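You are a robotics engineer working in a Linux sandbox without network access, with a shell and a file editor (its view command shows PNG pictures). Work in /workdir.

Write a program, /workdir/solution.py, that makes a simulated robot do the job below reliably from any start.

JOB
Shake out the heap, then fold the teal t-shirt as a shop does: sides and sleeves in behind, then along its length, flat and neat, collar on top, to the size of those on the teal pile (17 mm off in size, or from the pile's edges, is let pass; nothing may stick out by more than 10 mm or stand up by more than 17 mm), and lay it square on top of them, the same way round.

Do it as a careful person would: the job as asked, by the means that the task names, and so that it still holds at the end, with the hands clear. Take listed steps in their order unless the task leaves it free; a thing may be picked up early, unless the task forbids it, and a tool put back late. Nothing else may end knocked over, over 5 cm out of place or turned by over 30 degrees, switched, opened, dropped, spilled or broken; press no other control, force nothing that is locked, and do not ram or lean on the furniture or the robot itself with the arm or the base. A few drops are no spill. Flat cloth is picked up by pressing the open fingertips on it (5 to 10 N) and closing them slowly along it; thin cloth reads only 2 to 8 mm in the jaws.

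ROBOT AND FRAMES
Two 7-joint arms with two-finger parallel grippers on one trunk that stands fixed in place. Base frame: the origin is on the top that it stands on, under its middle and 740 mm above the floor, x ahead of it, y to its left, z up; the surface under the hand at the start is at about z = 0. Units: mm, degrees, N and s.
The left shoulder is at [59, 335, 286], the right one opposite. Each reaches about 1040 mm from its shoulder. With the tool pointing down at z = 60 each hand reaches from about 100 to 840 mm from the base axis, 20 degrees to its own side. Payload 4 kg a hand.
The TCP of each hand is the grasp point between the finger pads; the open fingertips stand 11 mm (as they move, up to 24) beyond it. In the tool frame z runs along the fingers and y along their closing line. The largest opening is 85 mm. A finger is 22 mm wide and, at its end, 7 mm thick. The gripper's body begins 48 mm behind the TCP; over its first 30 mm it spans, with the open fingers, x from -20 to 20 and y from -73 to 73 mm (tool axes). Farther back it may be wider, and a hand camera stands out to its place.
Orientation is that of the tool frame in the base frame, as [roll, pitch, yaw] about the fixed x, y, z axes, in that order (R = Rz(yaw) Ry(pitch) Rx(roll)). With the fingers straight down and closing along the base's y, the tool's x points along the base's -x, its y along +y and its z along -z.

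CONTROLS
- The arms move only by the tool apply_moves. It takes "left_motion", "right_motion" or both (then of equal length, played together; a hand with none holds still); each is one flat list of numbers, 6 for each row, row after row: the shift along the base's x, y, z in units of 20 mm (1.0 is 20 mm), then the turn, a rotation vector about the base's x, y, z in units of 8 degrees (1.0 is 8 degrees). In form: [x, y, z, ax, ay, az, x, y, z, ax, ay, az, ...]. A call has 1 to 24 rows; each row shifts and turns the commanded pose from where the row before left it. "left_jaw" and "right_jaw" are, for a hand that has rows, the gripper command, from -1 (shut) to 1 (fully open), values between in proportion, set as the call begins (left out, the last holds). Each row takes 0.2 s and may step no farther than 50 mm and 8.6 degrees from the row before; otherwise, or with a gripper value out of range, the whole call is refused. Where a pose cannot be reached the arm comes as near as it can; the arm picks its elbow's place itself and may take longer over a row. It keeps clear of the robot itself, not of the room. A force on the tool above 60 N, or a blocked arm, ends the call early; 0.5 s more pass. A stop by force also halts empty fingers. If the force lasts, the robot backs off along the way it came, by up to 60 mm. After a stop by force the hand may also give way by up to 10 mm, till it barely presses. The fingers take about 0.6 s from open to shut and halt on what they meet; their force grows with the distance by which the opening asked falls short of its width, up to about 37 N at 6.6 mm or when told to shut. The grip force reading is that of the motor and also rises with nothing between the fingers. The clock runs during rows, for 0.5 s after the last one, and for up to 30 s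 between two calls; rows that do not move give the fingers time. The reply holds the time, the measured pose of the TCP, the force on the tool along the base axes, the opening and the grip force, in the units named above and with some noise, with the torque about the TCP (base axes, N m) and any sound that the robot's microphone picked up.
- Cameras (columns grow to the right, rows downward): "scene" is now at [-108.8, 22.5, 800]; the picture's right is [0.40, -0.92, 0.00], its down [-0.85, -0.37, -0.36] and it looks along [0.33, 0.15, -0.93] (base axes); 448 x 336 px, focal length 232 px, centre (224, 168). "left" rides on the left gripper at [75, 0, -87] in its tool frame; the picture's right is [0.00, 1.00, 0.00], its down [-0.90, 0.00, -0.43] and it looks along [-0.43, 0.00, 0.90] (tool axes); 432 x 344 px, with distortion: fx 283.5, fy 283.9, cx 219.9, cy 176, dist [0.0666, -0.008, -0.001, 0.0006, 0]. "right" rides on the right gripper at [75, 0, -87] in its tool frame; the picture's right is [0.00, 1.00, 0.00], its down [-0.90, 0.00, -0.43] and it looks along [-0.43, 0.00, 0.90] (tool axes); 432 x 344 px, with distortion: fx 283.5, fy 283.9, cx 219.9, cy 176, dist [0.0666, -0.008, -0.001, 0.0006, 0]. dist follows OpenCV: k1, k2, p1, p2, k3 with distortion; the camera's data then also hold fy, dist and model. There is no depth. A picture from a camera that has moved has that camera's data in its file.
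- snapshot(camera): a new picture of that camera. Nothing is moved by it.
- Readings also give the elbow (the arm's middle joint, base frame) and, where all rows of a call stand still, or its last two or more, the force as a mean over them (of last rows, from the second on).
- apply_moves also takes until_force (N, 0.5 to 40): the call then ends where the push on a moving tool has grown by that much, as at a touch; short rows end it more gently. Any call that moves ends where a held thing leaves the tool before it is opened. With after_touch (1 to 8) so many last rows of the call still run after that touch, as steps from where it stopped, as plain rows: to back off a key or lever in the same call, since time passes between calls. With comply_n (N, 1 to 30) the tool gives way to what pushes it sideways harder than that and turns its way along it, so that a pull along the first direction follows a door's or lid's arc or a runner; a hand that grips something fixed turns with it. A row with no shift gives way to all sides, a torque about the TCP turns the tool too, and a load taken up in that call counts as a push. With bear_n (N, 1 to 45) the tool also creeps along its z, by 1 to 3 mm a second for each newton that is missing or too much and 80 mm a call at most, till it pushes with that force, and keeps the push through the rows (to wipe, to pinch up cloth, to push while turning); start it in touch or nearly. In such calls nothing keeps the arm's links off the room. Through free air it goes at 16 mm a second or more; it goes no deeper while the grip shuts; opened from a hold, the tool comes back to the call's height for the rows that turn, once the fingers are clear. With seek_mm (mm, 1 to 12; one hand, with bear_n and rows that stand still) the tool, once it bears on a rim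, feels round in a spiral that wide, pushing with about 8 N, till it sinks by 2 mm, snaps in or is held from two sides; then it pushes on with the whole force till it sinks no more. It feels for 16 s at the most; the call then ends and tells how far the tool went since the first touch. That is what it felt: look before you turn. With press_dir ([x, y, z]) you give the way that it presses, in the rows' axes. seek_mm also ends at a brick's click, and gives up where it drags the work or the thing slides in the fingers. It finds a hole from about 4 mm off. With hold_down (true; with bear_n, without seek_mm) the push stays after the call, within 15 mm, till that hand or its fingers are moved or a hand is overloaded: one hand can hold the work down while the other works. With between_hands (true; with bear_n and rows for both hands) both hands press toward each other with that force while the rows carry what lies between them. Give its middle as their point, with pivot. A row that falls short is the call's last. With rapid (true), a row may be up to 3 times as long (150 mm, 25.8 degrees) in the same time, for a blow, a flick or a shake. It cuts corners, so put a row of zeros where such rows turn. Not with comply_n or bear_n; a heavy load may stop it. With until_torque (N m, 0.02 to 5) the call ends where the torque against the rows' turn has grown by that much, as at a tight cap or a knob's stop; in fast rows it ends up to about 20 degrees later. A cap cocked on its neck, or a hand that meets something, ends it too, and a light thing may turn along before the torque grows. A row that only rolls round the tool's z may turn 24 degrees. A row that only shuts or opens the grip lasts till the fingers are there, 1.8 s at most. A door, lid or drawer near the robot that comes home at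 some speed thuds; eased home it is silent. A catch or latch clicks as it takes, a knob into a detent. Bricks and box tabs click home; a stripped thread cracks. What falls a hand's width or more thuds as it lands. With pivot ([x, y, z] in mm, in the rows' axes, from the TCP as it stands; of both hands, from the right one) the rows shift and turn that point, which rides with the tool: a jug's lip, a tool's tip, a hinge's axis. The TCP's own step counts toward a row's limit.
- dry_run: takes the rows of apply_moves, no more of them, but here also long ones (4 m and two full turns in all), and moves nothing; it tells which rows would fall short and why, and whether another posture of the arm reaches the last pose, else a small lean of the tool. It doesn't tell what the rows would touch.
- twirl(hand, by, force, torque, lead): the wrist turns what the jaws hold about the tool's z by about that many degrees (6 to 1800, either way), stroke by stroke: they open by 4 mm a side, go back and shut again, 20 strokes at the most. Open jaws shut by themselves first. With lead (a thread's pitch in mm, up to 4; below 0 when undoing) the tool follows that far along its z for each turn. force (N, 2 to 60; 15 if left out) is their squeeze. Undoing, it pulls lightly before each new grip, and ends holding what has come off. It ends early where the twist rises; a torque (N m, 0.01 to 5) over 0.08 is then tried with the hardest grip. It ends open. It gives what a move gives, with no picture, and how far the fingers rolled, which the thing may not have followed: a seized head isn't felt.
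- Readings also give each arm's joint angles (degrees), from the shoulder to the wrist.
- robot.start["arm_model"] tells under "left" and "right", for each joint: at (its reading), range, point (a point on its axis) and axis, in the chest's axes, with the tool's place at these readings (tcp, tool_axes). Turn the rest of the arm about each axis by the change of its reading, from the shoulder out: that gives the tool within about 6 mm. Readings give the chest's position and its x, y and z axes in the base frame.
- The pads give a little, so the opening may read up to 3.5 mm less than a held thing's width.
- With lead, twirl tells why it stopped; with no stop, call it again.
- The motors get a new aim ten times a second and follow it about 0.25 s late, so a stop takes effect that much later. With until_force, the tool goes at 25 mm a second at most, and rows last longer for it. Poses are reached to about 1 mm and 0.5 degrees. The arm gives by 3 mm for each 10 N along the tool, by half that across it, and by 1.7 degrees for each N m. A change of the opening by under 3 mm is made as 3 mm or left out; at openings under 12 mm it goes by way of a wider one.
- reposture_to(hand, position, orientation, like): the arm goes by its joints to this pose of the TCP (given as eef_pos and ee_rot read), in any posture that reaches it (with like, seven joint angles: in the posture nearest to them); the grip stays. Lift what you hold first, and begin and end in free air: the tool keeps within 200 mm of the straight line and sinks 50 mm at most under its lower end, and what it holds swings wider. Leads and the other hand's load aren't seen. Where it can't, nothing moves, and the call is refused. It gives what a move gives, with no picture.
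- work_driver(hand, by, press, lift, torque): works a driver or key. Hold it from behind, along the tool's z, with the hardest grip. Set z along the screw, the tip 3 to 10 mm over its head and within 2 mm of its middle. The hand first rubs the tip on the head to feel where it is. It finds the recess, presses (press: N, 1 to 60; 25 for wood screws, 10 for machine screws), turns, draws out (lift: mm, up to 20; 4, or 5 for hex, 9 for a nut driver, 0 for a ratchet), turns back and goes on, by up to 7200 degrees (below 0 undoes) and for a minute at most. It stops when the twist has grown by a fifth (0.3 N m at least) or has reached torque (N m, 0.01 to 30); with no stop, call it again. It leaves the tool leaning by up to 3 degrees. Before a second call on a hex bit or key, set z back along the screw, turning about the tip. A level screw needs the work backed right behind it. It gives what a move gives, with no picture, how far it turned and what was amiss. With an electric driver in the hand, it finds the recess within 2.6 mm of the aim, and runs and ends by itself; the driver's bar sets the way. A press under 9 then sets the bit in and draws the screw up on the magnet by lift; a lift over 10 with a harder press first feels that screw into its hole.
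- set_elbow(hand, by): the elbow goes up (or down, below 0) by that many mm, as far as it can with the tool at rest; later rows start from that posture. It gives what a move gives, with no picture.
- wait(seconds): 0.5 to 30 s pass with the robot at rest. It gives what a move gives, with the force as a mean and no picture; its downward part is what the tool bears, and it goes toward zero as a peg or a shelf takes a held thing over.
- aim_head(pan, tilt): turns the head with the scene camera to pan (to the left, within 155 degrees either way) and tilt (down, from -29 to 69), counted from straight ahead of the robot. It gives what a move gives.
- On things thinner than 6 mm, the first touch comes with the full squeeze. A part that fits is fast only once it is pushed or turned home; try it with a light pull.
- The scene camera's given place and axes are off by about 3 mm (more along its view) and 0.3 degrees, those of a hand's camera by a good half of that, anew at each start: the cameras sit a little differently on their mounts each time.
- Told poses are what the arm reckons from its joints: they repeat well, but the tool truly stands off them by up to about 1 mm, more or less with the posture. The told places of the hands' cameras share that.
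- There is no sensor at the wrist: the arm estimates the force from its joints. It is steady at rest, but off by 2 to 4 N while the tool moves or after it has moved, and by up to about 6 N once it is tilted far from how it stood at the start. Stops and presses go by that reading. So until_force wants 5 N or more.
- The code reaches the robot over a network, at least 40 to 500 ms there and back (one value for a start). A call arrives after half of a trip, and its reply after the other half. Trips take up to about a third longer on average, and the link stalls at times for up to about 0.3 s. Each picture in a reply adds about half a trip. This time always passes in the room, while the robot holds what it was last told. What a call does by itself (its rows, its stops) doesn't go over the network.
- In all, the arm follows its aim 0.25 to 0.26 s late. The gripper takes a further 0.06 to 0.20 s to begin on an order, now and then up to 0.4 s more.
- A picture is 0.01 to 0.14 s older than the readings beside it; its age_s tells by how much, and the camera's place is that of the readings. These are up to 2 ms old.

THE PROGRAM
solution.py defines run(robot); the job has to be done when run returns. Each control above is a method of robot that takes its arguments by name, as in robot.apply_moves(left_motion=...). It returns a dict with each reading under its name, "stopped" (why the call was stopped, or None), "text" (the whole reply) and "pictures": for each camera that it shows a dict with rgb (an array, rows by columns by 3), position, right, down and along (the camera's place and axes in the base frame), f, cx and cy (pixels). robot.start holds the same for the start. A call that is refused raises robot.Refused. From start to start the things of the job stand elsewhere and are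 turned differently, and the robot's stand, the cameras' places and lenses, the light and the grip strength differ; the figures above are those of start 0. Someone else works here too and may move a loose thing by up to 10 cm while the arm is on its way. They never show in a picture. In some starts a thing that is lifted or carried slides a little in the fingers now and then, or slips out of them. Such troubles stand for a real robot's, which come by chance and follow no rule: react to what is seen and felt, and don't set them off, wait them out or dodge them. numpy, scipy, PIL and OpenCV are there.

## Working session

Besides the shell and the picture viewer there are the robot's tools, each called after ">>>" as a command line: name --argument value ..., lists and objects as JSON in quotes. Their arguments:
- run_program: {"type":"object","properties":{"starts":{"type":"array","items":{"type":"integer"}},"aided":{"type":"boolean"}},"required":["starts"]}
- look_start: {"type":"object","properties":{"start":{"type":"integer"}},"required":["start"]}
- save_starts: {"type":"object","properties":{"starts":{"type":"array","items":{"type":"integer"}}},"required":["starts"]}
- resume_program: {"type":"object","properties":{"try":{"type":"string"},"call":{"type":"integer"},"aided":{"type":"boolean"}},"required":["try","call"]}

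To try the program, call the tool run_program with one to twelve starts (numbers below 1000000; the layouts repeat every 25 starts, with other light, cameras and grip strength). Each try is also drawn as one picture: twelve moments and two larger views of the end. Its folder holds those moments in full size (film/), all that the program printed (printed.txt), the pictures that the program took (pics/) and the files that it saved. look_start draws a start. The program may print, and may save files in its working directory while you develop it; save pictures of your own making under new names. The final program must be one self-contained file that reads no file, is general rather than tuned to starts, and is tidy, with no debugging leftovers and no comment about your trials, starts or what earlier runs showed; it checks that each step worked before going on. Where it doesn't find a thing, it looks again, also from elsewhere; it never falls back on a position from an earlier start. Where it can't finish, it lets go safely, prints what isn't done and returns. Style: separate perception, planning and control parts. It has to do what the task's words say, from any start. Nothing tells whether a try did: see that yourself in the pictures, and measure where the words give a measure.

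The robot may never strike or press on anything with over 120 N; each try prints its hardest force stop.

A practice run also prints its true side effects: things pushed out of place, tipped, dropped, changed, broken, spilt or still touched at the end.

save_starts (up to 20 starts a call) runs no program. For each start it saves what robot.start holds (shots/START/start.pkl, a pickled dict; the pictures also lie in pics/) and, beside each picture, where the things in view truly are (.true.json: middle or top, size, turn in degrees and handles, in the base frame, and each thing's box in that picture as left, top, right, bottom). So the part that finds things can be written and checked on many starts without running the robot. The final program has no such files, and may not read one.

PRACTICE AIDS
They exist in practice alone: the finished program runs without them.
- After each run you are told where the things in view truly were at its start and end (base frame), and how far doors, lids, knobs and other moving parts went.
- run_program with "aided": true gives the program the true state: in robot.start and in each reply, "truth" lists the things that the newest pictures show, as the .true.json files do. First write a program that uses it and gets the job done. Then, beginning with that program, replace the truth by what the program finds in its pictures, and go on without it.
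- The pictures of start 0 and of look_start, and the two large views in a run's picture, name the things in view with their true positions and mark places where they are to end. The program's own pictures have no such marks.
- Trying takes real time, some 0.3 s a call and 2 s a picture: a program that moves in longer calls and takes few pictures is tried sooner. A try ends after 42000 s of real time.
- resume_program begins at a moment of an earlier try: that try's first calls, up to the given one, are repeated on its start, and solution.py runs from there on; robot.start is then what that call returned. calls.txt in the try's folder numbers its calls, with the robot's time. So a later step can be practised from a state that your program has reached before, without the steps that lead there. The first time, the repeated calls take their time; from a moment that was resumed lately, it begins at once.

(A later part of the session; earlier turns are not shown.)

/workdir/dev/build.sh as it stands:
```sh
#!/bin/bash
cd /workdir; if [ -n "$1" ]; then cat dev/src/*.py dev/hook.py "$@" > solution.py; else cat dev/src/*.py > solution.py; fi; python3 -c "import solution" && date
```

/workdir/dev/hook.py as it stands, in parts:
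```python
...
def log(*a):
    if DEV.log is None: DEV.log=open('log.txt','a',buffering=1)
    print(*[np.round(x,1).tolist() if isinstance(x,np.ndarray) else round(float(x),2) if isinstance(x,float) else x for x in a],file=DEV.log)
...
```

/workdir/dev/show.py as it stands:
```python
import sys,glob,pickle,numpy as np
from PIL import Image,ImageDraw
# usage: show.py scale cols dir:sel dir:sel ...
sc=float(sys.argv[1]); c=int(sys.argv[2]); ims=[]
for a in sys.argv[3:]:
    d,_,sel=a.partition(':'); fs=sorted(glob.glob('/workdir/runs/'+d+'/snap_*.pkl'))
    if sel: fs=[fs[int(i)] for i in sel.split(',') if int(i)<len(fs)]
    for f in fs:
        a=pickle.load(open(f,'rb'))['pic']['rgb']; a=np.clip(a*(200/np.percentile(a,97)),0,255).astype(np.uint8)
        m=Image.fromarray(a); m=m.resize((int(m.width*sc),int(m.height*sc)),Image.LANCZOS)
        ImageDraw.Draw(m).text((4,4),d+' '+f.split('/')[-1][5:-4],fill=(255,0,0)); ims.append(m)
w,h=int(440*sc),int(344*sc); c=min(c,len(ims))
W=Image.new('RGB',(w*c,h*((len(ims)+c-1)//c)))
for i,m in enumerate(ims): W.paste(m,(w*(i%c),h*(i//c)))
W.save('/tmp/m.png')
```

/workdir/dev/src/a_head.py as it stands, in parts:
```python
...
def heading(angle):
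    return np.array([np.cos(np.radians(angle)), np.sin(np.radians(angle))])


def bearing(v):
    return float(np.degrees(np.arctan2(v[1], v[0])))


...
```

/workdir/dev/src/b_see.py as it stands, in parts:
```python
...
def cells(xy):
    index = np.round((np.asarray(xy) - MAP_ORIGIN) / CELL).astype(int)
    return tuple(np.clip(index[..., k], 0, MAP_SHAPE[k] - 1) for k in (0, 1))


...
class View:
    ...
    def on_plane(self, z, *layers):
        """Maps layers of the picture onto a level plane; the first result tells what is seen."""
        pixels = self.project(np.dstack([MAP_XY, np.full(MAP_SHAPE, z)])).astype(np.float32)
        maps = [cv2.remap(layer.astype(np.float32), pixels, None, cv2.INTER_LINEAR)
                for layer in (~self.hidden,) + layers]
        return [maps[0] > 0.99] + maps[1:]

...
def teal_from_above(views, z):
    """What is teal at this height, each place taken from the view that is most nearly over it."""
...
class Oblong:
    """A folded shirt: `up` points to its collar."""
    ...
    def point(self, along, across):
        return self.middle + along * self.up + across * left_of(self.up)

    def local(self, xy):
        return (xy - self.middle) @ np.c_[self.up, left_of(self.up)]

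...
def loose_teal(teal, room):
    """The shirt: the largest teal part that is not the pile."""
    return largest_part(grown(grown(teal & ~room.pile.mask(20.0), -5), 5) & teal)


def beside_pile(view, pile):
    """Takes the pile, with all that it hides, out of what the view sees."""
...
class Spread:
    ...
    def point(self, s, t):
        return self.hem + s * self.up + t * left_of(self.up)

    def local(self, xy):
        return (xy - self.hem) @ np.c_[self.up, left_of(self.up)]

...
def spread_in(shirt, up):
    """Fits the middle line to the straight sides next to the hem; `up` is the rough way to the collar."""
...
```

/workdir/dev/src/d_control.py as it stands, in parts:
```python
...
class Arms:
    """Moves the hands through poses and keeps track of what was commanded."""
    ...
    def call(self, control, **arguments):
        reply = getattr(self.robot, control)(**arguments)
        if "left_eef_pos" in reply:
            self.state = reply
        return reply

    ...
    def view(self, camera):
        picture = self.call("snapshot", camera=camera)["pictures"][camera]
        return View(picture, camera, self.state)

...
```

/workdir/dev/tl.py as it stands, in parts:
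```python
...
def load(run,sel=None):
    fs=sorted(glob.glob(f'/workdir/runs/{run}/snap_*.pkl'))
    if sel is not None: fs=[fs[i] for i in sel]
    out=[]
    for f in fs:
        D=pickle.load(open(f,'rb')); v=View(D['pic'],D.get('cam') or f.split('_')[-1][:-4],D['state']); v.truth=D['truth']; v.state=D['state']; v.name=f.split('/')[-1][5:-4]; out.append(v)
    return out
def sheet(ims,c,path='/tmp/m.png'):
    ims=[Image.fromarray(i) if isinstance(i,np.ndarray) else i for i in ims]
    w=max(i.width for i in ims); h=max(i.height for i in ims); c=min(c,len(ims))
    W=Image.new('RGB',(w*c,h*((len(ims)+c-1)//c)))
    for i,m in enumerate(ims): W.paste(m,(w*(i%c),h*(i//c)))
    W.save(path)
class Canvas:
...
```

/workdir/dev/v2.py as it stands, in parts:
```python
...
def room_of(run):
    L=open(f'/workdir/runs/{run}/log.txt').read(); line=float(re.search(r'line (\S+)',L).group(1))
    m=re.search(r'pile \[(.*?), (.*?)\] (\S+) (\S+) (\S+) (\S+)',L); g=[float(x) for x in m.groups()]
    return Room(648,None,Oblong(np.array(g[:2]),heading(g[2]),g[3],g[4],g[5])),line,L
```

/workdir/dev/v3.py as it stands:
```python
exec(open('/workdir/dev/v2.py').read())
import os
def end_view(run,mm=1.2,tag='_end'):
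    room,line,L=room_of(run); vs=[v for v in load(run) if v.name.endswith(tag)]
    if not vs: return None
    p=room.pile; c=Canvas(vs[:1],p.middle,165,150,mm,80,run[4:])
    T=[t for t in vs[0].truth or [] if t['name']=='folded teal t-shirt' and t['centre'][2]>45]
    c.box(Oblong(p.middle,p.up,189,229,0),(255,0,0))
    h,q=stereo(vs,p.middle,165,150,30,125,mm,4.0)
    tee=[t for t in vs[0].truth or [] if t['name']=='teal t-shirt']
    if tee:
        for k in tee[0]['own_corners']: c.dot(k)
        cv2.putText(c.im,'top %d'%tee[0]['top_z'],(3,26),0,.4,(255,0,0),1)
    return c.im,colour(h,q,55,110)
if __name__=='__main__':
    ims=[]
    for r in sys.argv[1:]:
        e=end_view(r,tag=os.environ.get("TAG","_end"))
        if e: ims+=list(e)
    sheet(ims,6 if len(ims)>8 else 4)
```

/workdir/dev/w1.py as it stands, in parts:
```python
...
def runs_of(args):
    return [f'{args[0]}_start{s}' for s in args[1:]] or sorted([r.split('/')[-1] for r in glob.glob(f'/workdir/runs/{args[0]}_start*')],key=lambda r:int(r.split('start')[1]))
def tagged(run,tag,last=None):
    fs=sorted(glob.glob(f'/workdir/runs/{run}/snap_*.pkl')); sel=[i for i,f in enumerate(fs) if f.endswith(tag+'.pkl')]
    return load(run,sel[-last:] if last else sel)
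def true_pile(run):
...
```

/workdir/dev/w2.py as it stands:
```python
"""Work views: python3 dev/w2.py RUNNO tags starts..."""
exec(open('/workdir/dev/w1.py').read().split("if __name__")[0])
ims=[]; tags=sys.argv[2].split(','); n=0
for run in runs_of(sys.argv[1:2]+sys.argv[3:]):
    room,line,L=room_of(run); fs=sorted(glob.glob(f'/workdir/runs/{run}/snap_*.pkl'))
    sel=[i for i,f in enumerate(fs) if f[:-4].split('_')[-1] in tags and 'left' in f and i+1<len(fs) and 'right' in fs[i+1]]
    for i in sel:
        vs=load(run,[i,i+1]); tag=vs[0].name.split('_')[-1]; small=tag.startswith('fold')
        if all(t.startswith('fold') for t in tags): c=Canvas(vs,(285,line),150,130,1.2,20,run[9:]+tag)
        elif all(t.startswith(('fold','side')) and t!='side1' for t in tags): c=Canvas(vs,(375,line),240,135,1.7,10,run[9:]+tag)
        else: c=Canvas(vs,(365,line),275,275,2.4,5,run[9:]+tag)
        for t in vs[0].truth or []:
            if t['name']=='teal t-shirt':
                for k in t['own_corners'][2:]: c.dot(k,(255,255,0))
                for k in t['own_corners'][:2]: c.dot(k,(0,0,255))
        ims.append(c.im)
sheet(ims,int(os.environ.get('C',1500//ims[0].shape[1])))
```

View /tmp/m.png

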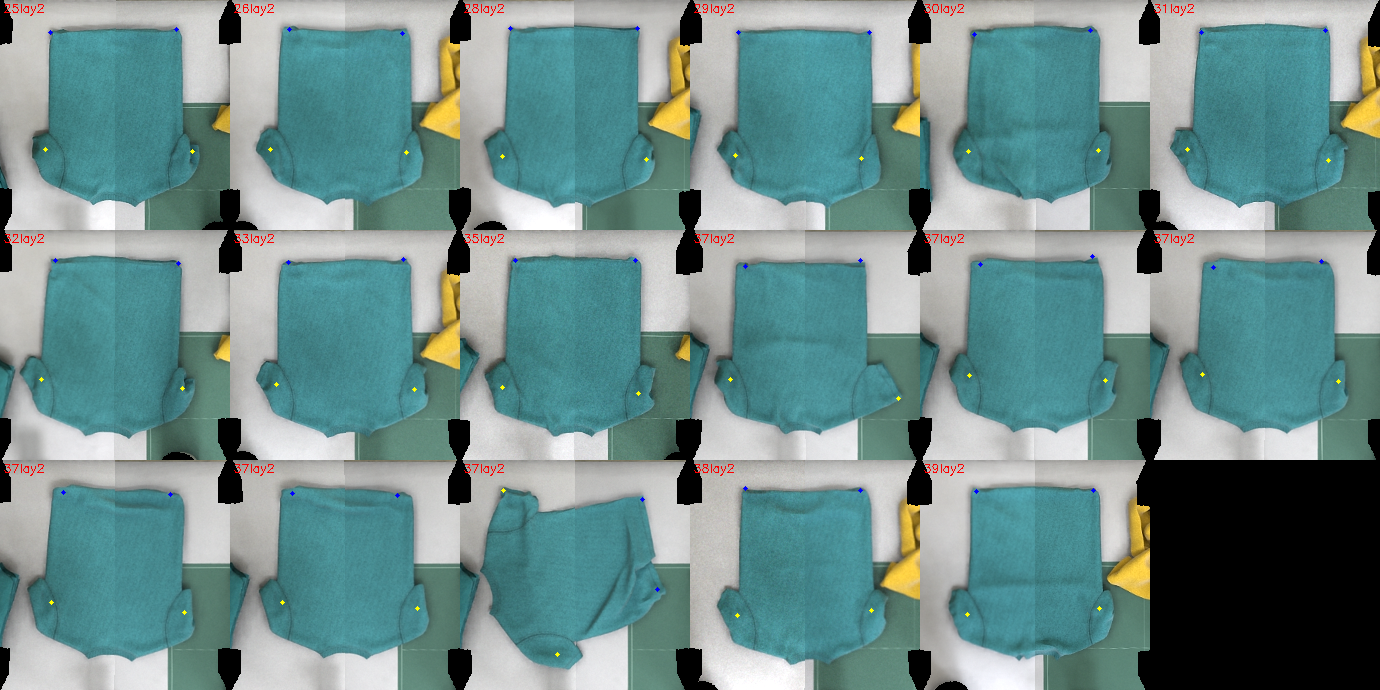

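```bash
cd /workdir; cat dev/v2.py; cat > dev/w3.py <<'E'
"""Transfer table: python3 dev/w3.py RUNNO"""
exec(open('/workdir/dev/w1.py').read().split("if __name__")[0])
def tee(v): return [t for t in v.truth or [] if t['name']=='teal t-shirt'][0]
for run in runs_of(sys.argv[1:]):
    vs=tagged(run,'_pat',4)
    if not vs: continue
    P=true_pile(run); L=open(f'/workdir/runs/{run}/log.txt').read()
    m=re.findall(r'folded (\[.*?\]) (\S+) (\S+) (\S+)',L)[-1]; F=Oblong(np.array(eval(m[0])),heading(float(m[1])),float(m[2]),float(m[3]),0)
    a=tee(tagged(run,'_foldpat',2)[0]); b=tee(vs[0]); s=tee(tagged(run,'_sidepat',2)[0])
    f=lambda O,k,m=1:'%4d,%4d'%tuple(O.local(np.array(k[:2]))*[1,m])
    lay=re.findall(r'laying (\[.*?\]) (\[.*?\]) (\[.*?\]) (\[.*?\])',L)[-1]; lay=[eval(x) for x in lay]
    p2=re.findall(r'pile2 (\[.*?\]) (\S+)',L)[-1]
    print(run[9:],'neck',f(F,a['neck'],-1),'->',f(P,b['neck']),'| hem',f(F,a['own_corners'][0],-1),f(F,a['own_corners'][1],-1),'->',f(P,b['own_corners'][0]),f(P,b['own_corners'][1]),'| bites',lay[0],lay[1],'leans',lay[2][4:],lay[3][4:],'pile err',f(P,eval(p2[0])),round(float(p2[1])-bearing(P.up),1))
E
python3 dev/w3.py 018; C=6 python3 dev/w2.py 018 foldpat
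```

```text
exec(open('/workdir/dev/tl.py').read())
import re
def room_of(run):
    L=open(f'/workdir/runs/{run}/log.txt').read(); line=float(re.search(r'line (\S+)',L).group(1))
    m=re.search(r'pile \[(.*?), (.*?)\] (\S+) (\S+) (\S+) (\S+)',L); g=[float(x) for x in m.groups()]
    return Room(648,None,Oblong(np.array(g[:2]),heading(g[2]),g[3],g[4],g[5])),line,L
25 neck  108,   5 ->  121,   5 | hem   76,  40   68, -49 ->   15, 113   33, -54 | bites [-84.0, 72.5] [-86.0, -64.0] leans [-24.0, -21.0] [0.0, 3.0] pile err   -2,   0 1.1
26 neck  101,   0 ->  109,  15 | hem   42,  50   84, -37 ->   67,  50   47, -30 | bites [-81.0, 69.5] [-84.0, -61.2] leans [0.0, 0.0] [-12.0, 33.0] pile err   -1,  -1 1.1
28 neck  100,   3 ->  118,  15 | hem   83,  44   87, -35 ->   64,  68   54, -24 | bites [-85.0, 68.0] [-87.0, -62.5] leans [0.0, 0.0] [-3.0, 30.0] pile err    0,   0 1.0
29 neck   99,  11 ->  103,  19 | hem  106,  16   91, -49 ->   88,  22   73, -57 | bites [-74.0, 72.5] [-82.0, -64.0] leans [-3.0, -9.0] [3.0, 12.0] pile err   -1,   0 0.8
30 neck  110,  -5 ->  119,  -4 | hem   66,  32   75, -30 ->   21,  35   45, -40 | bites [-83.0, 70.0] [-87.0, -61.7] leans [-15.0, -18.0] [-3.0, 9.0] pile err   -2,   0 0.4
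31 neck  104,  -6 ->  112,   3 | hem   69,  33   89, -27 ->   48,  54   47, -60 | bites [-83.0, 72.0] [-80.0, -63.5] leans [0.0, 0.0] [-30.0, 24.0] pile err   -1,  -1 1.2
32 neck  111,   0 ->  112,  32 | hem   72,  25   79, -37 ->   27,  47   62, -58 | bites [-84.0, 73.5] [-87.0, -65.0] leans [-27.0, -9.0] [0.0, 3.0] pile err   -5,   6 3.8
33 neck  109,   3 ->  121,   0 | hem   70,  23   70, -24 ->   42,  15   25, -52 | bites [-82.0, 72.0] [-91.0, -63.5] leans [0.0, -3.0] [-9.0, 21.0] pile err   -1,   0 1.4
35 neck  108,   2 ->  121,  -1 | hem   85,  28   74, -43 ->   43,  47   47, -50 | bites [-77.0, 69.0] [-91.0, -60.7] leans [-3.0, -9.0] [9.0, 12.0] pile err   -1,  -1 0.4
38 neck  111,   3 ->  103, -14 | hem   76,  29   73, -54 ->   44,  32    2, -42 | bites [-82.0, 72.0] [-88.0, -63.5] leans [0.0, 0.0] [-54.0, 27.0] pile err   -2,   0 0.4
39 neck  104,   2 ->  125,   8 | hem   78,  22   66, -30 ->   44,  33   36, -15 | bites [-81.0, 64.5] [-81.0, -59.2] leans [0.0, 0.0] [-6.0, 27.0] pile err   -4,   0 0.6
```

View /tmp/m.png

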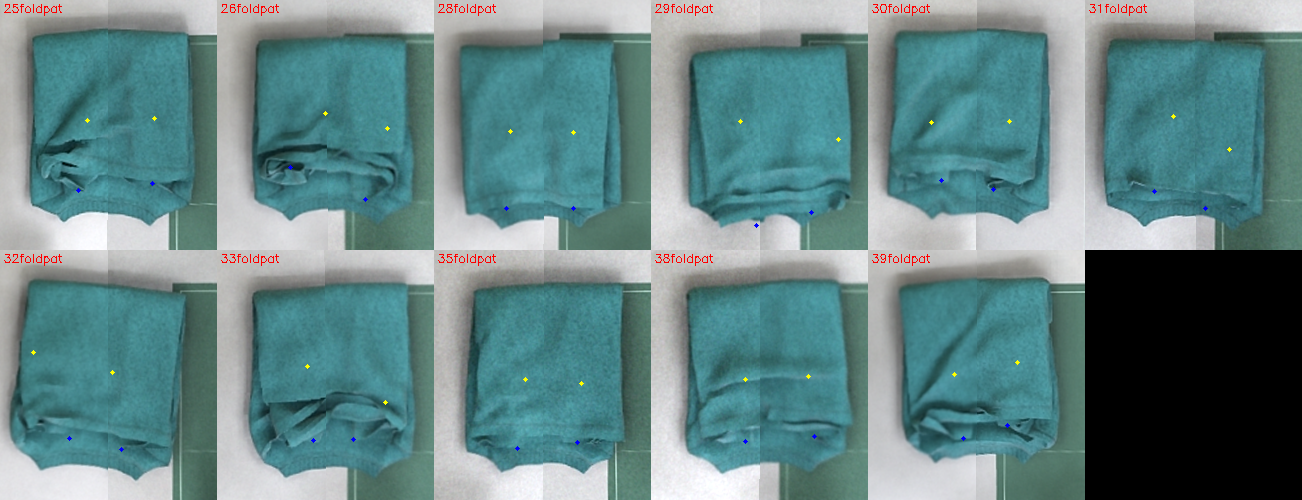

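```bash
cd /workdir; TAG=_pat python3 dev/v3.py $(for s in 25 26 28 29 30 31 32 33 35 38 39; do echo 018_start$s; done); head -5 runs/018_start25/calls.txt | cut -c1-200; cat > dev/e20.py <<'E'
def main(robot):
    t=time.time(); a=Arms(robot)
    for i in range(4): a.call('wait',seconds=0.5); a.view('left')
    print('wall',round(t%10000),round(time.time()%10000))
E
dev/build.sh dev/e20.py; nproc
```

```text
1 4.0 s reposture_to
2 5.8 s reposture_to
3 9.3 s apply_moves
4 9.3 s snapshot
5 9.4 s snapshot
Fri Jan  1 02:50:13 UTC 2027
2
```

View /tmp/m.png

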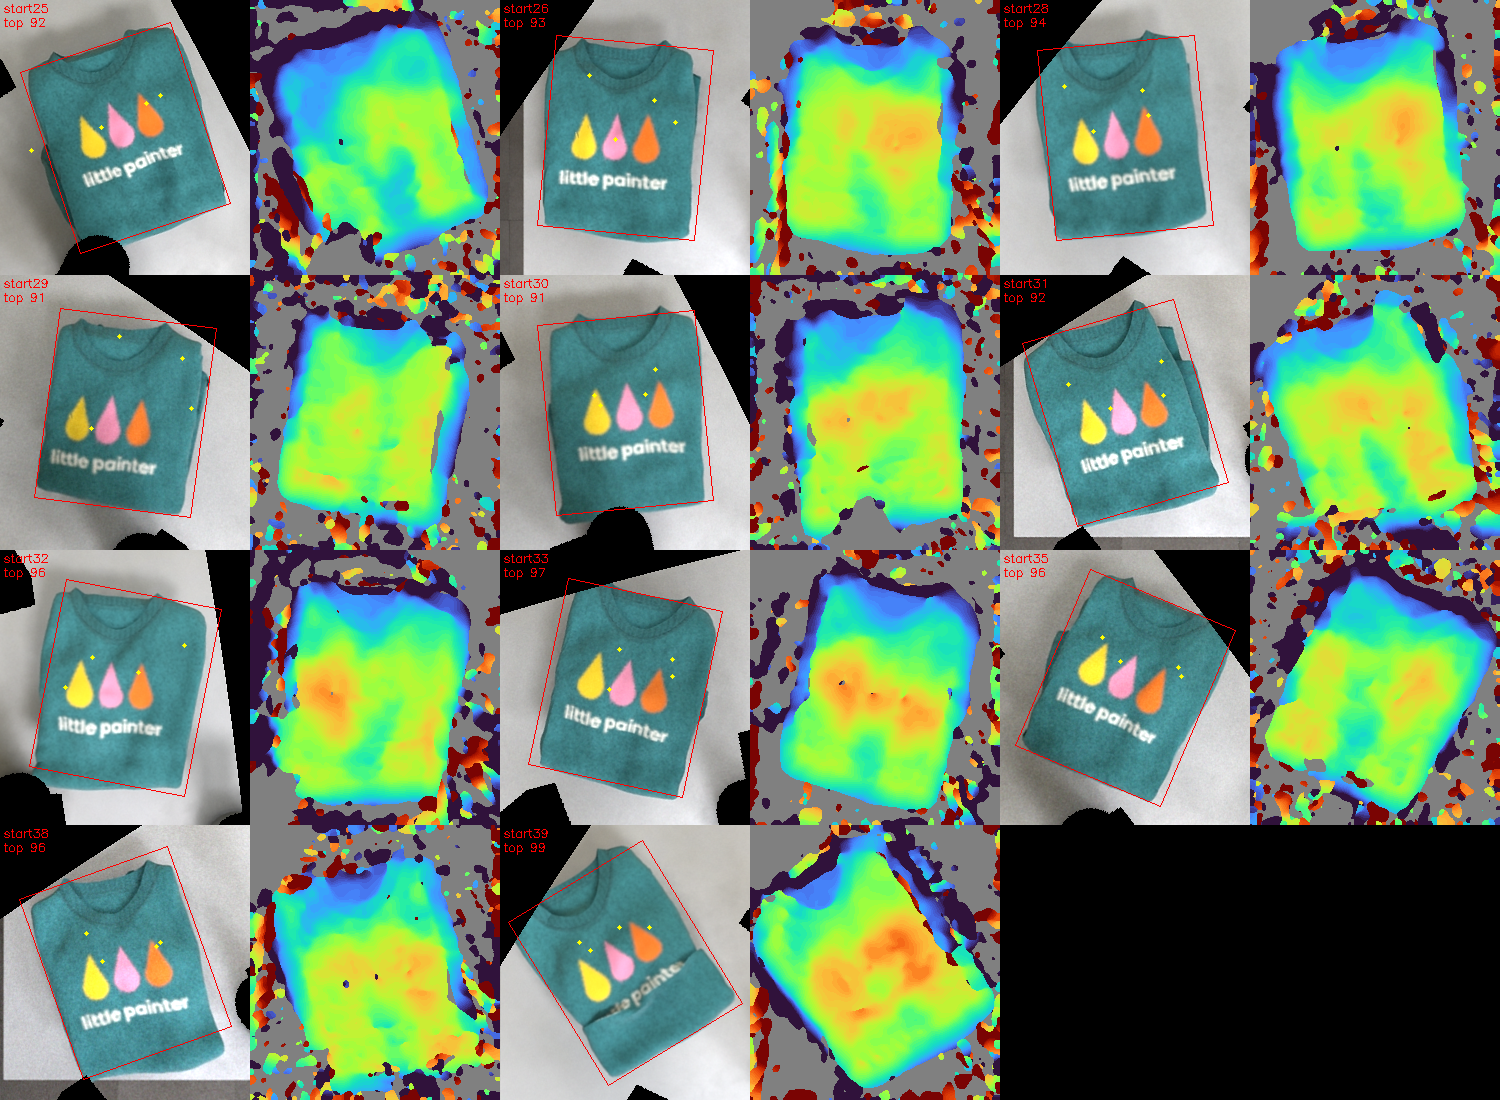

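>>> resume_program --try "018_start25" --call 2 --aided true

```text
start 25: the program ran to its end; ended at 10 s after 8 calls; force stops 0; side effects: none; picture: runs/019_start25/film.png
truly, at the start (base frame, mm): teal t-shirt middle [160.0, 76.0, 32.0], its own corners (two of the hem, then the upper outer ends) [[89.0, 40.0, 1.0], [152.0, 76.0, 1.0], [245.0, 5.0, 1.0], [79.0, 124.0, 1.0]], the middle of its top edge [246.0, 88.0, 5.0], 21% lying open; folded teal t-shirt middle [261.0, 286.0, 52.0], turned -73.0 degrees; folded teal t-shirt middle [273.0, 288.0, 31.0], turned -72.0 degrees; folded teal t-shirt middle [265.0, 293.0, 10.0], turned -75.0 degrees; yellow duster middle [440.0, -420.0, 20.0], its own corners [[502.0, -412.0, 1.0], [578.0, -475.0, 17.0], [341.0, -525.0, 2.0], [389.0, -329.0, 1.0]], 27% lying open
truly, at the end (base frame, mm): teal t-shirt middle [160.0, 76.0, 32.0], its own corners (two of the hem, then the upper outer ends) [[89.0, 40.0, 1.0], [152.0, 76.0, 1.0], [245.0, 5.0, 1.0], [79.0, 124.0, 1.0]], the middle of its top edge [246.0, 88.0, 5.0], 21% lying open; folded teal t-shirt middle [261.0, 286.0, 52.0], turned -73.0 degrees; folded teal t-shirt middle [273.0, 288.0, 31.0], turned -72.0 degrees; folded teal t-shirt middle [265.0, 293.0, 10.0], turned -75.0 degrees; yellow duster middle [440.0, -420.0, 20.0], its own corners [[502.0, -412.0, 1.0], [578.0, -475.0, 17.0], [341.0, -525.0, 2.0], [389.0, -329.0, 1.0]], 27% lying open
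wall 2182 2200
```

>>> resume_program --try "018_start26" --call 2 --aided true

```text
start 26: the program ran to its end; ended at 15 s after 8 calls; force stops 0; side effects: none; picture: runs/020_start26/film.png
truly, at the start (base frame, mm): teal t-shirt middle [221.0, 181.0, 32.0], its own corners (two of the hem, then the upper outer ends) [[142.0, 186.0, 1.0], [215.0, 185.0, 1.0], [258.0, 77.0, 1.0], [176.0, 264.0, 1.0]], the middle of its top edge [302.0, 148.0, 5.0], 21% lying open; folded teal t-shirt middle [231.0, 576.0, 52.0], turned -97.0 degrees; folded teal t-shirt middle [240.0, 569.0, 31.0], turned -95.0 degrees; folded teal t-shirt middle [235.0, 573.0, 10.0], turned -98.0 degrees; yellow duster middle [440.0, -220.0, 20.0], its own corners [[502.0, -212.0, 1.0], [578.0, -275.0, 17.0], [341.0, -324.0, 2.0], [389.0, -129.0, 1.0]], 27% lying open
truly, at the end (base frame, mm): teal t-shirt middle [221.0, 181.0, 32.0], its own corners (two of the hem, then the upper outer ends) [[142.0, 186.0, 1.0], [215.0, 185.0, 1.0], [258.0, 77.0, 1.0], [176.0, 264.0, 1.0]], the middle of its top edge [302.0, 148.0, 5.0], 21% lying open
wall 2369 2395
```

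```bash
cd /workdir; cat dev/tl.py; cat > dev/w4.py <<'E'
"""Shading: python3 dev/w4.py RUNNO tags starts"""
exec(open('/workdir/dev/w1.py').read().split("if __name__")[0])
ims=[]; tags=sys.argv[2].split(',')
for run in runs_of(sys.argv[1:2]+sys.argv[3:]):
    room,line,L=room_of(run); fs=sorted(glob.glob(f'/workdir/runs/{run}/snap_*.pkl'))
    for tag in tags:
        sel=[i for i,f in enumerate(fs) if f[:-4].split('_')[-1]==tag and 'left' in f and i+1<len(fs) and 'right' in fs[i+1]][:1]
        for i in sel:
            vs=load(run,[i,i+1]); c=Canvas(vs,(365,line),250,220,2.0,5,'')
            g=np.log(c.im[...,1].astype(np.float32)+8); d=cv2.GaussianBlur(g,(0,0),1.2)-cv2.GaussianBlur(g,(0,0),12)
            im=np.repeat(np.clip(128+d*900,0,255).astype(np.uint8)[...,None],3,2).copy(); cv2.putText(im,run[9:]+tag,(3,12),0,.45,(255,0,0),1); ims.append(im)
sheet(ims,int(os.environ.get('C',6)))
E
python3 dev/w4.py 018 lay1,lay2 39 30 37 28 38 26
```

```text
import sys,glob,pickle,json,time
src=''.join(open(f).read() for f in sorted(glob.glob('/workdir/dev/src/*.py')))
exec(compile(src,'src','exec'))
from PIL import Image,ImageDraw
np.set_printoptions(precision=1,suppress=True,linewidth=160)
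def load(run,sel=None):
    fs=sorted(glob.glob(f'/workdir/runs/{run}/snap_*.pkl'))
    if sel is not None: fs=[fs[i] for i in sel]
    out=[]
    for f in fs:
        D=pickle.load(open(f,'rb')); v=View(D['pic'],D.get('cam') or f.split('_')[-1][:-4],D['state']); v.truth=D['truth']; v.state=D['state']; v.name=f.split('/')[-1][5:-4]; out.append(v)
    return out
def sheet(ims,c,path='/tmp/m.png'):
    ims=[Image.fromarray(i) if isinstance(i,np.ndarray) else i for i in ims]
    w=max(i.width for i in ims); h=max(i.height for i in ims); c=min(c,len(ims))
    W=Image.new('RGB',(w*c,h*((len(ims)+c-1)//c)))
    for i,m in enumerate(ims): W.paste(m,(w*(i%c),h*(i//c)))
    W.save(path)
class Canvas:
    def __init__(s,views,c,hx,hy,mm=1.5,z=2,label=''):
        s.c=np.array(c[:2],float); s.h=np.array([hx,hy]); s.mm=mm
        X,Y=np.meshgrid(np.arange(c[0]+hx,c[0]-hx,-mm),np.arange(c[1]+hy,c[1]-hy,-mm),indexing='ij')
        best=np.full(X.shape,np.inf); im=np.zeros(X.shape+(3,),np.float32)
        for v in views:
            px=v.project(np.dstack([X,Y,np.full(X.shape,z)])).astype(np.float32)
            seen=cv2.remap((~v.hidden).astype(np.float32),px,None,cv2.INTER_LINEAR)>.99
            off=np.hypot(X-v.place[0],Y-v.place[1])/(v.place[2]-z); b=seen&(off<best); best[b]=off[b]
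            im[b]=cv2.remap(v.rgb.astype(np.float32),px,None,cv2.INTER_CUBIC)[b]
        s.im=np.clip(im*215,0,255).astype(np.uint8); cv2.putText(s.im,label,(3,12),0,.4,(255,0,0),1)
    def px(s,p): q=(s.c+s.h-np.asarray(p)[...,:2])/s.mm; return np.round(q[...,::-1]).astype(np.int32)
    def line(s,P,col=(255,0,0),closed=False): cv2.polylines(s.im,[s.px(np.array(P))],closed,col,1)
    def dot(s,p,col=(255,255,0),r=2): cv2.circle(s.im,tuple(int(v) for v in s.px(p)),r,col,-1)
    def box(s,o,col=(255,0,0)): s.line([o.point(a*o.length/2,b*o.width/2) for a,b in((1,1),(-1,1),(-1,-1),(1,-1))],col,True)
def stereo(views,c,hx,hy,z0=-4,z1=60,mm=1.5,win=4.0,dz=1.0):
    X,Y=np.meshgrid(np.arange(c[0]+hx,c[0]-hx,-mm),np.arange(c[1]+hy,c[1]-hy,-mm),indexing='ij')
    zs=np.arange(z0,z1,dz); G=[]
    for v in views:
        g=np.log(v.rgb[...,1:].mean(axis=2)+0.03).astype(np.float32); G.append(g)
    S=[]
    for z in zs:
        W=[];M=[]
        for v,g in zip(views,G):
            px=v.project(np.dstack([X,Y,np.full(X.shape,z)])).astype(np.float32)
            w=cv2.remap(g,px,None,cv2.INTER_LINEAR,borderMode=cv2.BORDER_REPLICATE)
            w=cv2.GaussianBlur(w,(0,0),0.7)-cv2.GaussianBlur(w,(0,0),3.0)
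            W.append(w/np.sqrt(cv2.GaussianBlur(w*w,(0,0),3.0)+1e-5)); M.append(cv2.remap((~v.hidden).astype(np.float32),px,None,cv2.INTER_LINEAR))
        num=sum(W[i]*W[j]*M[i]*M[j] for i in range(len(W)) for j in range(i)); den=sum(M[i]*M[j] for i in range(len(W)) for j in range(i))
        S.append(cv2.GaussianBlur(num/np.maximum(den,1),(0,0),win))
    S=np.array(S); S=ndimage.gaussian_filter1d(S,0.8,axis=0)
    return zs[S.argmax(0)],S.max(0)
def colour(h,q,lo=0,hi=45,thr=0.15):
    im=cv2.applyColorMap(np.clip((h-lo)/(hi-lo)*255,0,255).astype(np.uint8),cv2.COLORMAP_TURBO)[...,::-1].copy(); im[q<thr]=128; return im
```

View /tmp/m.png

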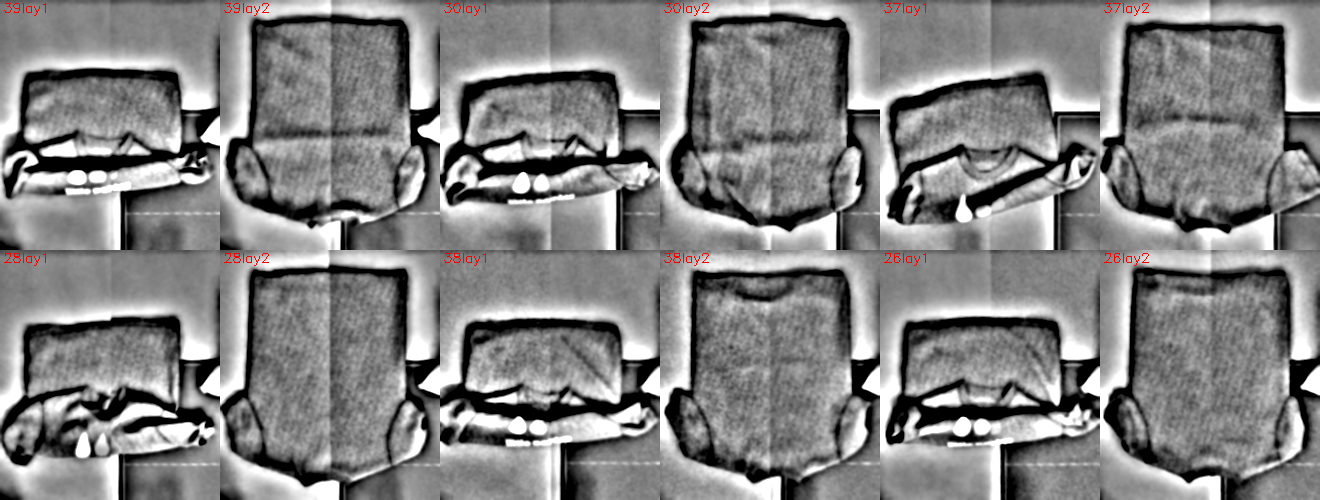

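```bash
cd /workdir; cat dev/e13.py; grep -h "dry" runs/*/log.txt | cut -c1-330 | sort | uniq | shuf -n 5 --random-source=solution.py; grep -h "out of reach" runs/018*/log.txt | cut -c1-50,150-480 | head -8; ls runs | cut -d_ -f1 | uniq -c | tr '\n' ' '; cat dev/mock.py
```

```text
def main(robot):
    job=Job(robot); arms=job.arms; k=[3,8,1,14,9,6].index(which())
    P=[(x,y,a) for y in (170,260,350,440,530,615) for x in (125,175,230,300) for a in (-25,5,32)]
    def ok(p):
        o=Oblong(np.array(p[:2],float),heading(p[2]),189,229,54)
        d=lambda q:np.linalg.norm(np.maximum(abs(o.local(np.array(q,float)))-[114.5,94.5],0))
        return d((60,330))>72 and d((0,0))>80
    P=[p for p in P if ok(p)][k::6]
    for p in P:
        pile=Oblong(np.array(p[:2],float),heading(p[2]),180,220,54); room=job.room=Room(648,None,pile)
        line=job.line=min(p[1]-345.,110.)
        start={h:pose((255,line+SIDE[h]*68),315,{'left':270.,'right':-90.}[h],(0,21*(h=='right'))) for h in HANDS}
        start=reaching(start,room)
        log('PILE',p)
        try:
            arms.travel(start,0.)
            for h in HANDS: arms.straighten(h)
            laying=laying_ways(pile,224,{'left':np.array([-84.,70]),'right':np.array([-84.,-62])},room)
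            across=ways_through(swing(start,{h:laying[h][0] for h in HANDS}),room)
            last={h:w[-1][None] for h,w in laying.items()}
            log('  plan',*[w[-1] for w in laying.values()],'strain',[float(strain(h,q,balls_of(h,q,0.),room)[0].round()) for h,q in last.items()])
            arms.go({h:across[h]+laying[h][:1] for h in HANDS},step=40)
            arms.go({h:w[1:] for h,w in laying.items()},step=40)
            log('  laid',[round(distance(arms.position(h),laying[h][-1][:3])) for h in HANDS])
            job.release(HANDS,34.,[np.r_[a*pile.up,z] for a,z in ((-8,40),(20,100),(60,170))])
            arms.move({h:laying[h][:1]+across[h][::-1] for h in HANDS},step=80.,rapid=True)
        except Setback as e:
            log('  FAIL',str(e))
            arms.move({h:shifted(arms.aim[h],(150,0),150) for h in HANDS})
            for h in HANDS[::-1]: arms.rest(h)
    print('done')
[29] t=51.1 r=9 L[124, 267, 289] F[0, -1, 2] w46.4ach, approached as far as the arm can: row 5 (row 5: the arm would meet the robot's body; short by 57.0 mm and 7.0 degrees)"]
[172] t=371.2 r=51 L[13, 585, 152] F[-2, 2, 1] w34each, approached as far as the arm can: row 1 (row 1: the arm would meet the robot's body; short by 33.0 mm and 3.0 degrees)"]
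      1 002       1 003       1 004       4 005       1 006      10 007      12 008       6 009      12 010       8 011       6 012      12 013      12 014       8 015       6 016       2 017      12 018       1 019       1 020 """Dry check of solution.py against saved pictures: python3 dev/mock.py RUN"""
import sys,os,glob,pickle,numpy as np,time
sys.path.insert(0,'/workdir'); import solution as S
from scipy.spatial.transform import Rotation as R
run=sys.argv[1]; st=run.split('start')[1]
snaps=[(f.split('/')[-1][9:-4],pickle.load(open(f,'rb'))) for f in sorted(glob.glob(f'/workdir/runs/{run}/snap_*.pkl'))]
d=f'/tmp/mock_start{st}'; os.makedirs(d,exist_ok=True); os.chdir(d); os.system('rm -f *.txt *.pkl')
class Robot:
    class Refused(Exception): pass
    def __init__(s):
        s.st=dict(snaps[0][1]['state']); s.st.update(text='',stopped=None); s.start=dict(s.st); s.used=set()
    def rep(s,dt=0.5): s.st['time']+=dt; return dict(s.st)
    def apply_moves(s,**k):
        n=0
        for h in S.HANDS:
            m=k.get(h+'_motion')
            if m is None: continue
            m=np.reshape(m,(-1,6)); assert 1<=len(m)<=24; n=len(m); f=3 if k.get('rapid') else 1
            assert np.linalg.norm(m[:,:3],axis=1).max()*20<=50*f+1e-6 and np.linalg.norm(m[:,3:],axis=1).max()*8<=8.6*f,(m,)
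            p=np.array(s.st[h+'_eef_pos']); r=R.from_euler('xyz',s.st[h+'_ee_rot'],degrees=True)
            for row in m: p=p+20*row[:3]; r=R.from_rotvec(8*row[3:],degrees=True)*r
            s.st[h+'_eef_pos']=p.tolist(); s.st[h+'_ee_rot']=r.as_euler('xyz',degrees=True).tolist()
            if h+'_jaw' in k: s.st[h+'_grip_width']=max((k[h+'_jaw']+1)*42.5,5.0)
            tip=p+r.apply([0,0,S.tip_length(s.st[h+'_grip_width'])])
            s.st[h+'_force']=[0,0,max(0,(5-tip[2])*3)]
        return s.rep(0.5+0.2*n)
    def dry_run(s,**k): return {'text':'fine'}
    def reposture_to(s,**k): raise s.Refused()
    def wait(s,seconds): return s.rep(seconds)
    def set_elbow(s,**k): return s.rep()
    def aim_head(s,**k): return s.rep()
robot=Robot()
def view(self,camera):
    tag=S.DEV.tag
    if not any(n.endswith(tag) for n,D in snaps): tag={'_sidepat':'_side2','_foldpat':'_fold','_pat':'_end','_pile':'','_hover':S.DEV.after or '_heap'}.get(tag,tag)
    if S.DEV.tag=='_pile' and tag=='': D=snaps[4][1]; return S.View(D['pic'],D['cam'],D['state'])
    c=[i for i,(n,D) in enumerate(snaps) if n==camera+tag] or [i for i,(n,D) in enumerate(snaps) if n.endswith(tag)] or [len(snaps)-1]
    i=([i for i in c if i not in robot.used] or c[-1:])[0]; robot.used.add(i); D=snaps[i][1]
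    return S.View(D['pic'],D['cam'],D['state'])
S.Arms.view=view
t=time.time(); S.run(robot); print('cpu',round(time.time()-t),'sim',round(robot.st['time']))
print(''.join(l[:230].rstrip()+'\n' for l in open('log.txt') if len(sys.argv)>2 or not l.startswith(('[','   ['))))
```

```bash
cd /workdir; cat > dev/w5.py <<'E'
exec(open('/workdir/dev/w1.py').read().split("if __name__")[0])
def ridge(views,flat):
    s,t=np.meshgrid(np.arange(70.0,flat.length-90.0,2.0),np.arange(-90.0,91.0,2.0),indexing='ij')
    at=cells(flat.point(s[...,None],t[...,None])); out=[]
    for v in views:
        seen,b=v.on_plane(4.0,np.log(v.bright))
        d=ndimage.gaussian_filter(b[at],(1.5,12.0))-ndimage.gaussian_filter(b[at],(7.0,12.0))
        d=d[8:-8,15:-15][seen[at].all(axis=1)[8:-8]]
        out.append(np.ptp(d,axis=0).mean() if len(d) else 0)
    return out
for rn in sys.argv[1:]:
  for run in runs_of([rn]):
    try: room,line,L=room_of(run)
    except Exception: continue
    fs=sorted(glob.glob(f'/workdir/runs/{run}/snap_*.pkl')); o=[]
    for i in [i for i,f in enumerate(fs) if f.endswith('left_lay2.pkl')]:
        vs=[beside_pile(v,room.pile) for v in load(run,[i,i+1])]
        sh=loose_teal(teal_from_above(vs,4.0)[0],room)
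        try: flat=spread_in(sh,(-1,0)); o.append('%.0f/%.0f L%d'%(*(1000*np.array(ridge(vs,flat))),flat.length))
        except Exception as e: o.append('x')
    print(run,*o,end=' | ')
  print()
E
python3 dev/w5.py 018 014 013 012
```

```text
018_start25 0/0 L421 | 018_start26 0/0 L417 | 018_start28 19/0 L432 | 018_start29 0/0 L424 | 018_start30 69/0 L420 | 018_start31 17/0 L438 | 018_start32 19/0 L429 | 018_start33 0/0 L423 | 018_start35 22/0 L427 | 018_start37 84/0 L409 0/12 L408 0/14 L407 13/0 L406 0/5 L403 x | 018_start38 0/36 L413 | 018_start39 0/92 L412 | 
014_start0 0/15 L431 | 014_start1 19/0 L429 | 014_start2 0/0 L426 | 014_start3 16/0 L431 | 014_start4 68/0 L312 | 014_start5 17/0 L430 | 014_start6 0/0 L431 | 014_start7 16/0 L431 | 014_start10 0/28 L429 | 014_start12 0/0 L434 | 014_start13 0/18 L434 | 014_start14 17/0 L429 | 
013_start0 15/0 L407 | 013_start1 0/0 L410 | 013_start2 1/0 L415 | 013_start3 0/0 L408 | 013_start4 0/0 L413 | 013_start5 18/0 L418 | 013_start6 14/0 L416 | 013_start7 0/0 L403 | 013_start8 19/0 L426 | 013_start9 0/12 L403 | 013_start11 20/0 L412 | 013_start13 0/18 L425 | 
numpy/_core/fromnumeric.py:3860: RuntimeWarning: Mean of empty slice.
  return _methods._mean(a, axis=axis, dtype=dtype,
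numpy/_core/_methods.py:144: RuntimeWarning: invalid value encountered in scalar divide
  ret = ret.dtype.type(ret / rcount)
```

```bash
cd /workdir; grep -l dry_run runs/*/calls.txt | tr '\n' ' '; grep -rh -i "reach" runs/00[2-7]*/printed.txt runs/00[2-7]*/log.txt 2>/dev/null | cut -c1-400 | awk 'NR%40==1' | head -8; grep -h -B4 -A1 "FAIL" runs/01[67]*/log.txt | grep -E "PILE|plan|FAIL|!" | cut -c1-40,150-400 | head -20; grep -n "dry_run" dev/*.py dev/src_010/*.py | cut -c1-220 | head
```

```text
runs/006_start7/calls.txt runs/017_start14/calls.txt runs/017_start3/calls.txt       ! ['left hand out of reach, approached as far as the arm can: row 19 (row 19: joint 4 at its end (1 is at the shoulder); short by 28.0 mm and 0.0 degrees)']
hem 270 -270 135 0 2.0s {'stopped': None, 'text': 'left hand would fall short: row 12 (row 12: joint 4 at its end (1 is at the shoulder); short by 87.0 mm and 0.0 degrees; no clear posture reaches the last pose from here; it does with the tool turned by [11.0, 11.0, 0.0] degrees about the base axes)', 'left hand would fall short': 'row 12 (row 12: joint 4 at its end (1 is at the shoulder); short b
  plan [183.5, 543.1, 106.0, 245.0, 0.0,
[19] t=52.6 r=8 L[184, 543, 106] F[1, 2,ach, approached as far as the arm can: row 10 (row 10: the arm would meet the robot's body; short by 9.0 mm and 1.0 degrees)"]
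  FAIL out of reach
[20] t=55.1 r=6 L[304, 542, 226] F[-1, 2each, approached as far as the arm can: row 4 (row 4: joint 4 at its end (1 is at the shoulder); short by 22.0 mm and 0.0 degrees)']
  plan [35.2, 592.4, 106.0, 275.0, 0.0, 
[28] t=87.3 r=9 L[36, 591, 106] F[1, 1, , approached as far as the arm can: row 11 (row 11: the arm would meet the robot's body; short by 18.0 mm and 5.0 degrees)"]
  FAIL out of reach
[29] t=90.1 r=10 L[125, 592, 196] F[1, 2each, approached as far as the arm can: row 3 (row 3: joint 4 at its end (1 is at the shoulder); short by 22.0 mm and 0.0 degrees)']
[5] t=20.0 r=7 L[145, 267, 236] F[2, 0, each, approached as far as the arm can: row 9 (row 9: the arm would meet the robot's body; short by 4.0 mm and 3.0 degrees)"]
[6] t=21.9 r=4 L[145, 268, 236] F[1, -1,reach, approached as far as the arm can: row 1 (row 1: the arm would meet the robot's body; short by 6.0 mm and 5.0 degrees)"]
[7] t=22.9 r=2 L[145, 268, 236] F[0, -1,"stopped in row 1 (left hand): the arm was blocked (arm near the robot's body); the commanded pose is now the measured one"]
  FAIL stopped in row 1 (left hand): the
[8] t=24.8 r=4 L[294, 268, 386] F[1, -1,
dev/e14.py:13:        try: t=robot.dry_run(**{hand+'_motion':Arms.rows(way)})['text']
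dev/e4.py:10:    try: rep=r.r.dry_run(**mo)
dev/hook.py:22:    elif name=='dry_run':
dev/mock.py:27:    def dry_run(s,**k): return {'text':'fine'}
dev/src_010/d_control.py:68:            reply = self.call("dry_run", **{h + "_motion": self.rows(p[:25]) for h, p in samples.items()})
```

```bash
cd /workdir; grep -n -A26 "def spread_by_hem\|def hang_by_hem\|def lay_by_hem" runs/014_start0/solution.py | cut -c1-200 | head -50; grep -n "TUNE" runs/014_start0/solution.py | cut -c1-220 | head -30; grep -h "^span" runs/018*/log.txt | tr '\n' ' '
```

```text
1005:    def spread_by_hem(self, corners):
1006-        across = unit(corners["left"] - corners["right"])
1007-        out = -left_of(across)
1008-        if TUNE.hem_across:
1009-            opening = 32.0
1010-            pinches = {hand: Pinch(corners[hand] - 13 * out - 17 * SIDE[hand] * across, across, yaw=SIDE[hand] * 180.0) for hand in HANDS}
1011-        else:
1012-            opening = 28.0
1013-            pinches = {hand: Pinch(corners[hand] - 13 * out - 16 * SIDE[hand] * across, out, yaw=SIDE[hand] * 270.0) for hand in HANDS}
1014-        poses, strained = pinch_poses(pinches, opening, self.room)
1015-        log('hemgrip', strained, *poses.values())
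1016-        self.pinch(poses, opening)
1017-        half, yaws = self.hang(330, 530)
1018-        self.shake(330, 530, half, yaws)
1019-        far = self.room.wall - 92.0
1020-        self.carry(self.level([(250, 495), (175, 462), (160, 425), (250, 335), (400, 180), (far - 30, 55), (far, 32)], half, yaws), step=40)
1021-        self.release(HANDS)
1022-
1023-    # Folding
1024-
1025-    def pat(self, hand, spots, closing, z, opening=50.0, yaw=None):
1026-        """Presses the open fingertips down to this height at each of the spots."""
1027-        arms = self.arms
1028-        arms.rest(OTHER[hand])
1029-        way = []
1030-        for spot in spots:
1031-            p = pinch_poses({hand: Pinch(spot, closing, 0.5, z=z, yaw=yaw)}, opening, self.room)[0][hand]
1008:        if TUNE.hem_across:
1054:        spots = {hand: widest - [0, side * 18], OTHER[hand]: np.array([TUNE.side_s, side * min(flat.half - 18.0, body - 8.0)])}
1058:                       {h: 0.8 * (abs(t) - crease(s) - 10.0) for h, (s, t) in spots.items()}, outward * TUNE.side_lean, 32.0)
1062:        first, opening, aside = TUNE.length_grip
1072:        inset, opening = TUNE.inset, TUNE.grip_opening
1079:        laying = laying_way(pile, folded.length, inset + opening / 2, 2 * abs(aside), TUNE.dip)
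1121:class TUNE:
1133:    TUNE.hem_across=k%3!=2; TUNE.side_lean=[40.,57.][k%2]; TUNE.pats=(k//2)%2==0; TUNE.side_s=20.
1134:    TUNE.length_grip=[(22.,36.,55.),(14.,30.,60.)][k//6]
1135:    TUNE.inset,TUNE.grip_opening=[(8,48),(3,56),(12,50)][k//4]; TUNE.dip=[10,40][(k+k//2)%2]
1136:    log('tune',TUNE.hem_across,TUNE.side_lean,TUNE.pats,TUNE.length_grip,TUNE.inset,TUNE.grip_opening,TUNE.dip)
1160:    if TUNE.pats:
1170:    if TUNE.pats:
span 454.4 span 375.1 span 362.0 span 390.5 span 372.8 span 384.2 span 357.3 span 387.6 span 363.9 span 399.2 span 435.0 span 372.8 span 368.3 
```

```bash
cd /workdir; for s in 38 28; do grep -A9 "snap1[45] right _hover" runs/018_start$s/log.txt | cut -c1-130 | head -0; awk '/_lay1/{f=1} f&&/^pinched/{g=1} g{print; n++} n>6{exit}' runs/018_start$s/log.txt | cut -c1-135; done; python3 dev/show.py 1.0 3 018_start32:4,32 018_start25:32
```

```text
pinched [452.1, 208.1, 23.3, 268.4, -0.0, -0.0] [445.3, -38.6, 23.3, -271.6, 0.0, 0.0] [2.8, 3.2]
[61] t=108.7 r=78 L[329, 196, 530] F[1, 2, 1] w2.4 q[22, -3, 0, -114] | R[329, -47, 530] F[1, 0, 0] w3.2 q[46, 8, 0, -136]
[62] t=112.0 r=62 L[329, 196, 530] F[2, 2, -1] w2.4 q[22, -9, -3, -116] | R[330, -47, 531] F[2, 0, -2] w2.8 q[43, 1, -2, -136]
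[63] t=117.4 r=107 L[556, 196, 32] F[-1, 3, 1] w2.4 q[14, 46, -1, -106] | R[556, -47, 32] F[0, -1, 0] w2.8 q[30, 52, 1, -118]
[64] t=118.8 r=21 L[556, 196, 33] F[-1, 4, 0] w36.4 q[14, 46, -1, -106] | R[556, -47, 33] F[1, -1, 0] w36.0 q[30, 51, 1, -118]
[65] t=120.4 r=9 L[555, 196, 183] F[0, 3, 0] w36.4 q[14, 33, -1, -105] | R[555, -46, 184] F[1, 0, 2] w36.0 q[30, 41, 0, -119]
[66] t=123.9 r=6 L[360, 234, 396] F[0, 4, 0] w85.2 q[-57, 42, -118, 31] | R[359, -84, 396] F[1, 0, 1] w85.2 q[-29, 36, -105, 18]
pinched [442.4, 267.5, 23.3, 274.1, 0.0, -0.0] [460.8, 8.1, 23.3, -265.9, -0.0, 0.0] [3.5, 2.5]
[52] t=88.5 r=69 L[330, 254, 530] F[1, -1, 0] w3.2 q[13, -6, 2, -102] | R[329, -4, 530] F[-1, 0, 0] w2.5 q[48, 13, 1, -138]
[53] t=92.0 r=61 L[330, 254, 529] F[2, 0, 0] w3.2 q[9, -13, 1, -100] | R[329, -4, 530] F[-2, 0, 1] w2.5 q[51, 6, 0, -141]
[54] t=97.6 r=101 L[558, 254, 32] F[1, -1, 0] w3.2 q[6, 45, -2, -100] | R[558, -4, 32] F[0, -1, -1] w2.5 q[33, 54, 1, -122]
[55] t=99.1 r=20 L[558, 254, 33] F[0, -2, -1] w36.5 q[7, 45, -2, -100] | R[558, -4, 32] F[0, -1, 0] w36.5 q[33, 54, 1, -122]
[56] t=100.7 r=5 L[558, 254, 183] F[1, -1, 0] w36.5 q[7, 32, -1, -99] | R[558, -3, 184] F[0, -1, 0] w36.5 q[33, 44, 1, -123]
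[57] t=104.4 r=7 L[359, 284, 396] F[2, 0, 0] w85.2 q[-73, 35, -113, 51] | R[359, -34, 396] F[0, 1, 0] w85.2 q[-19, 32, -95, 18]
```

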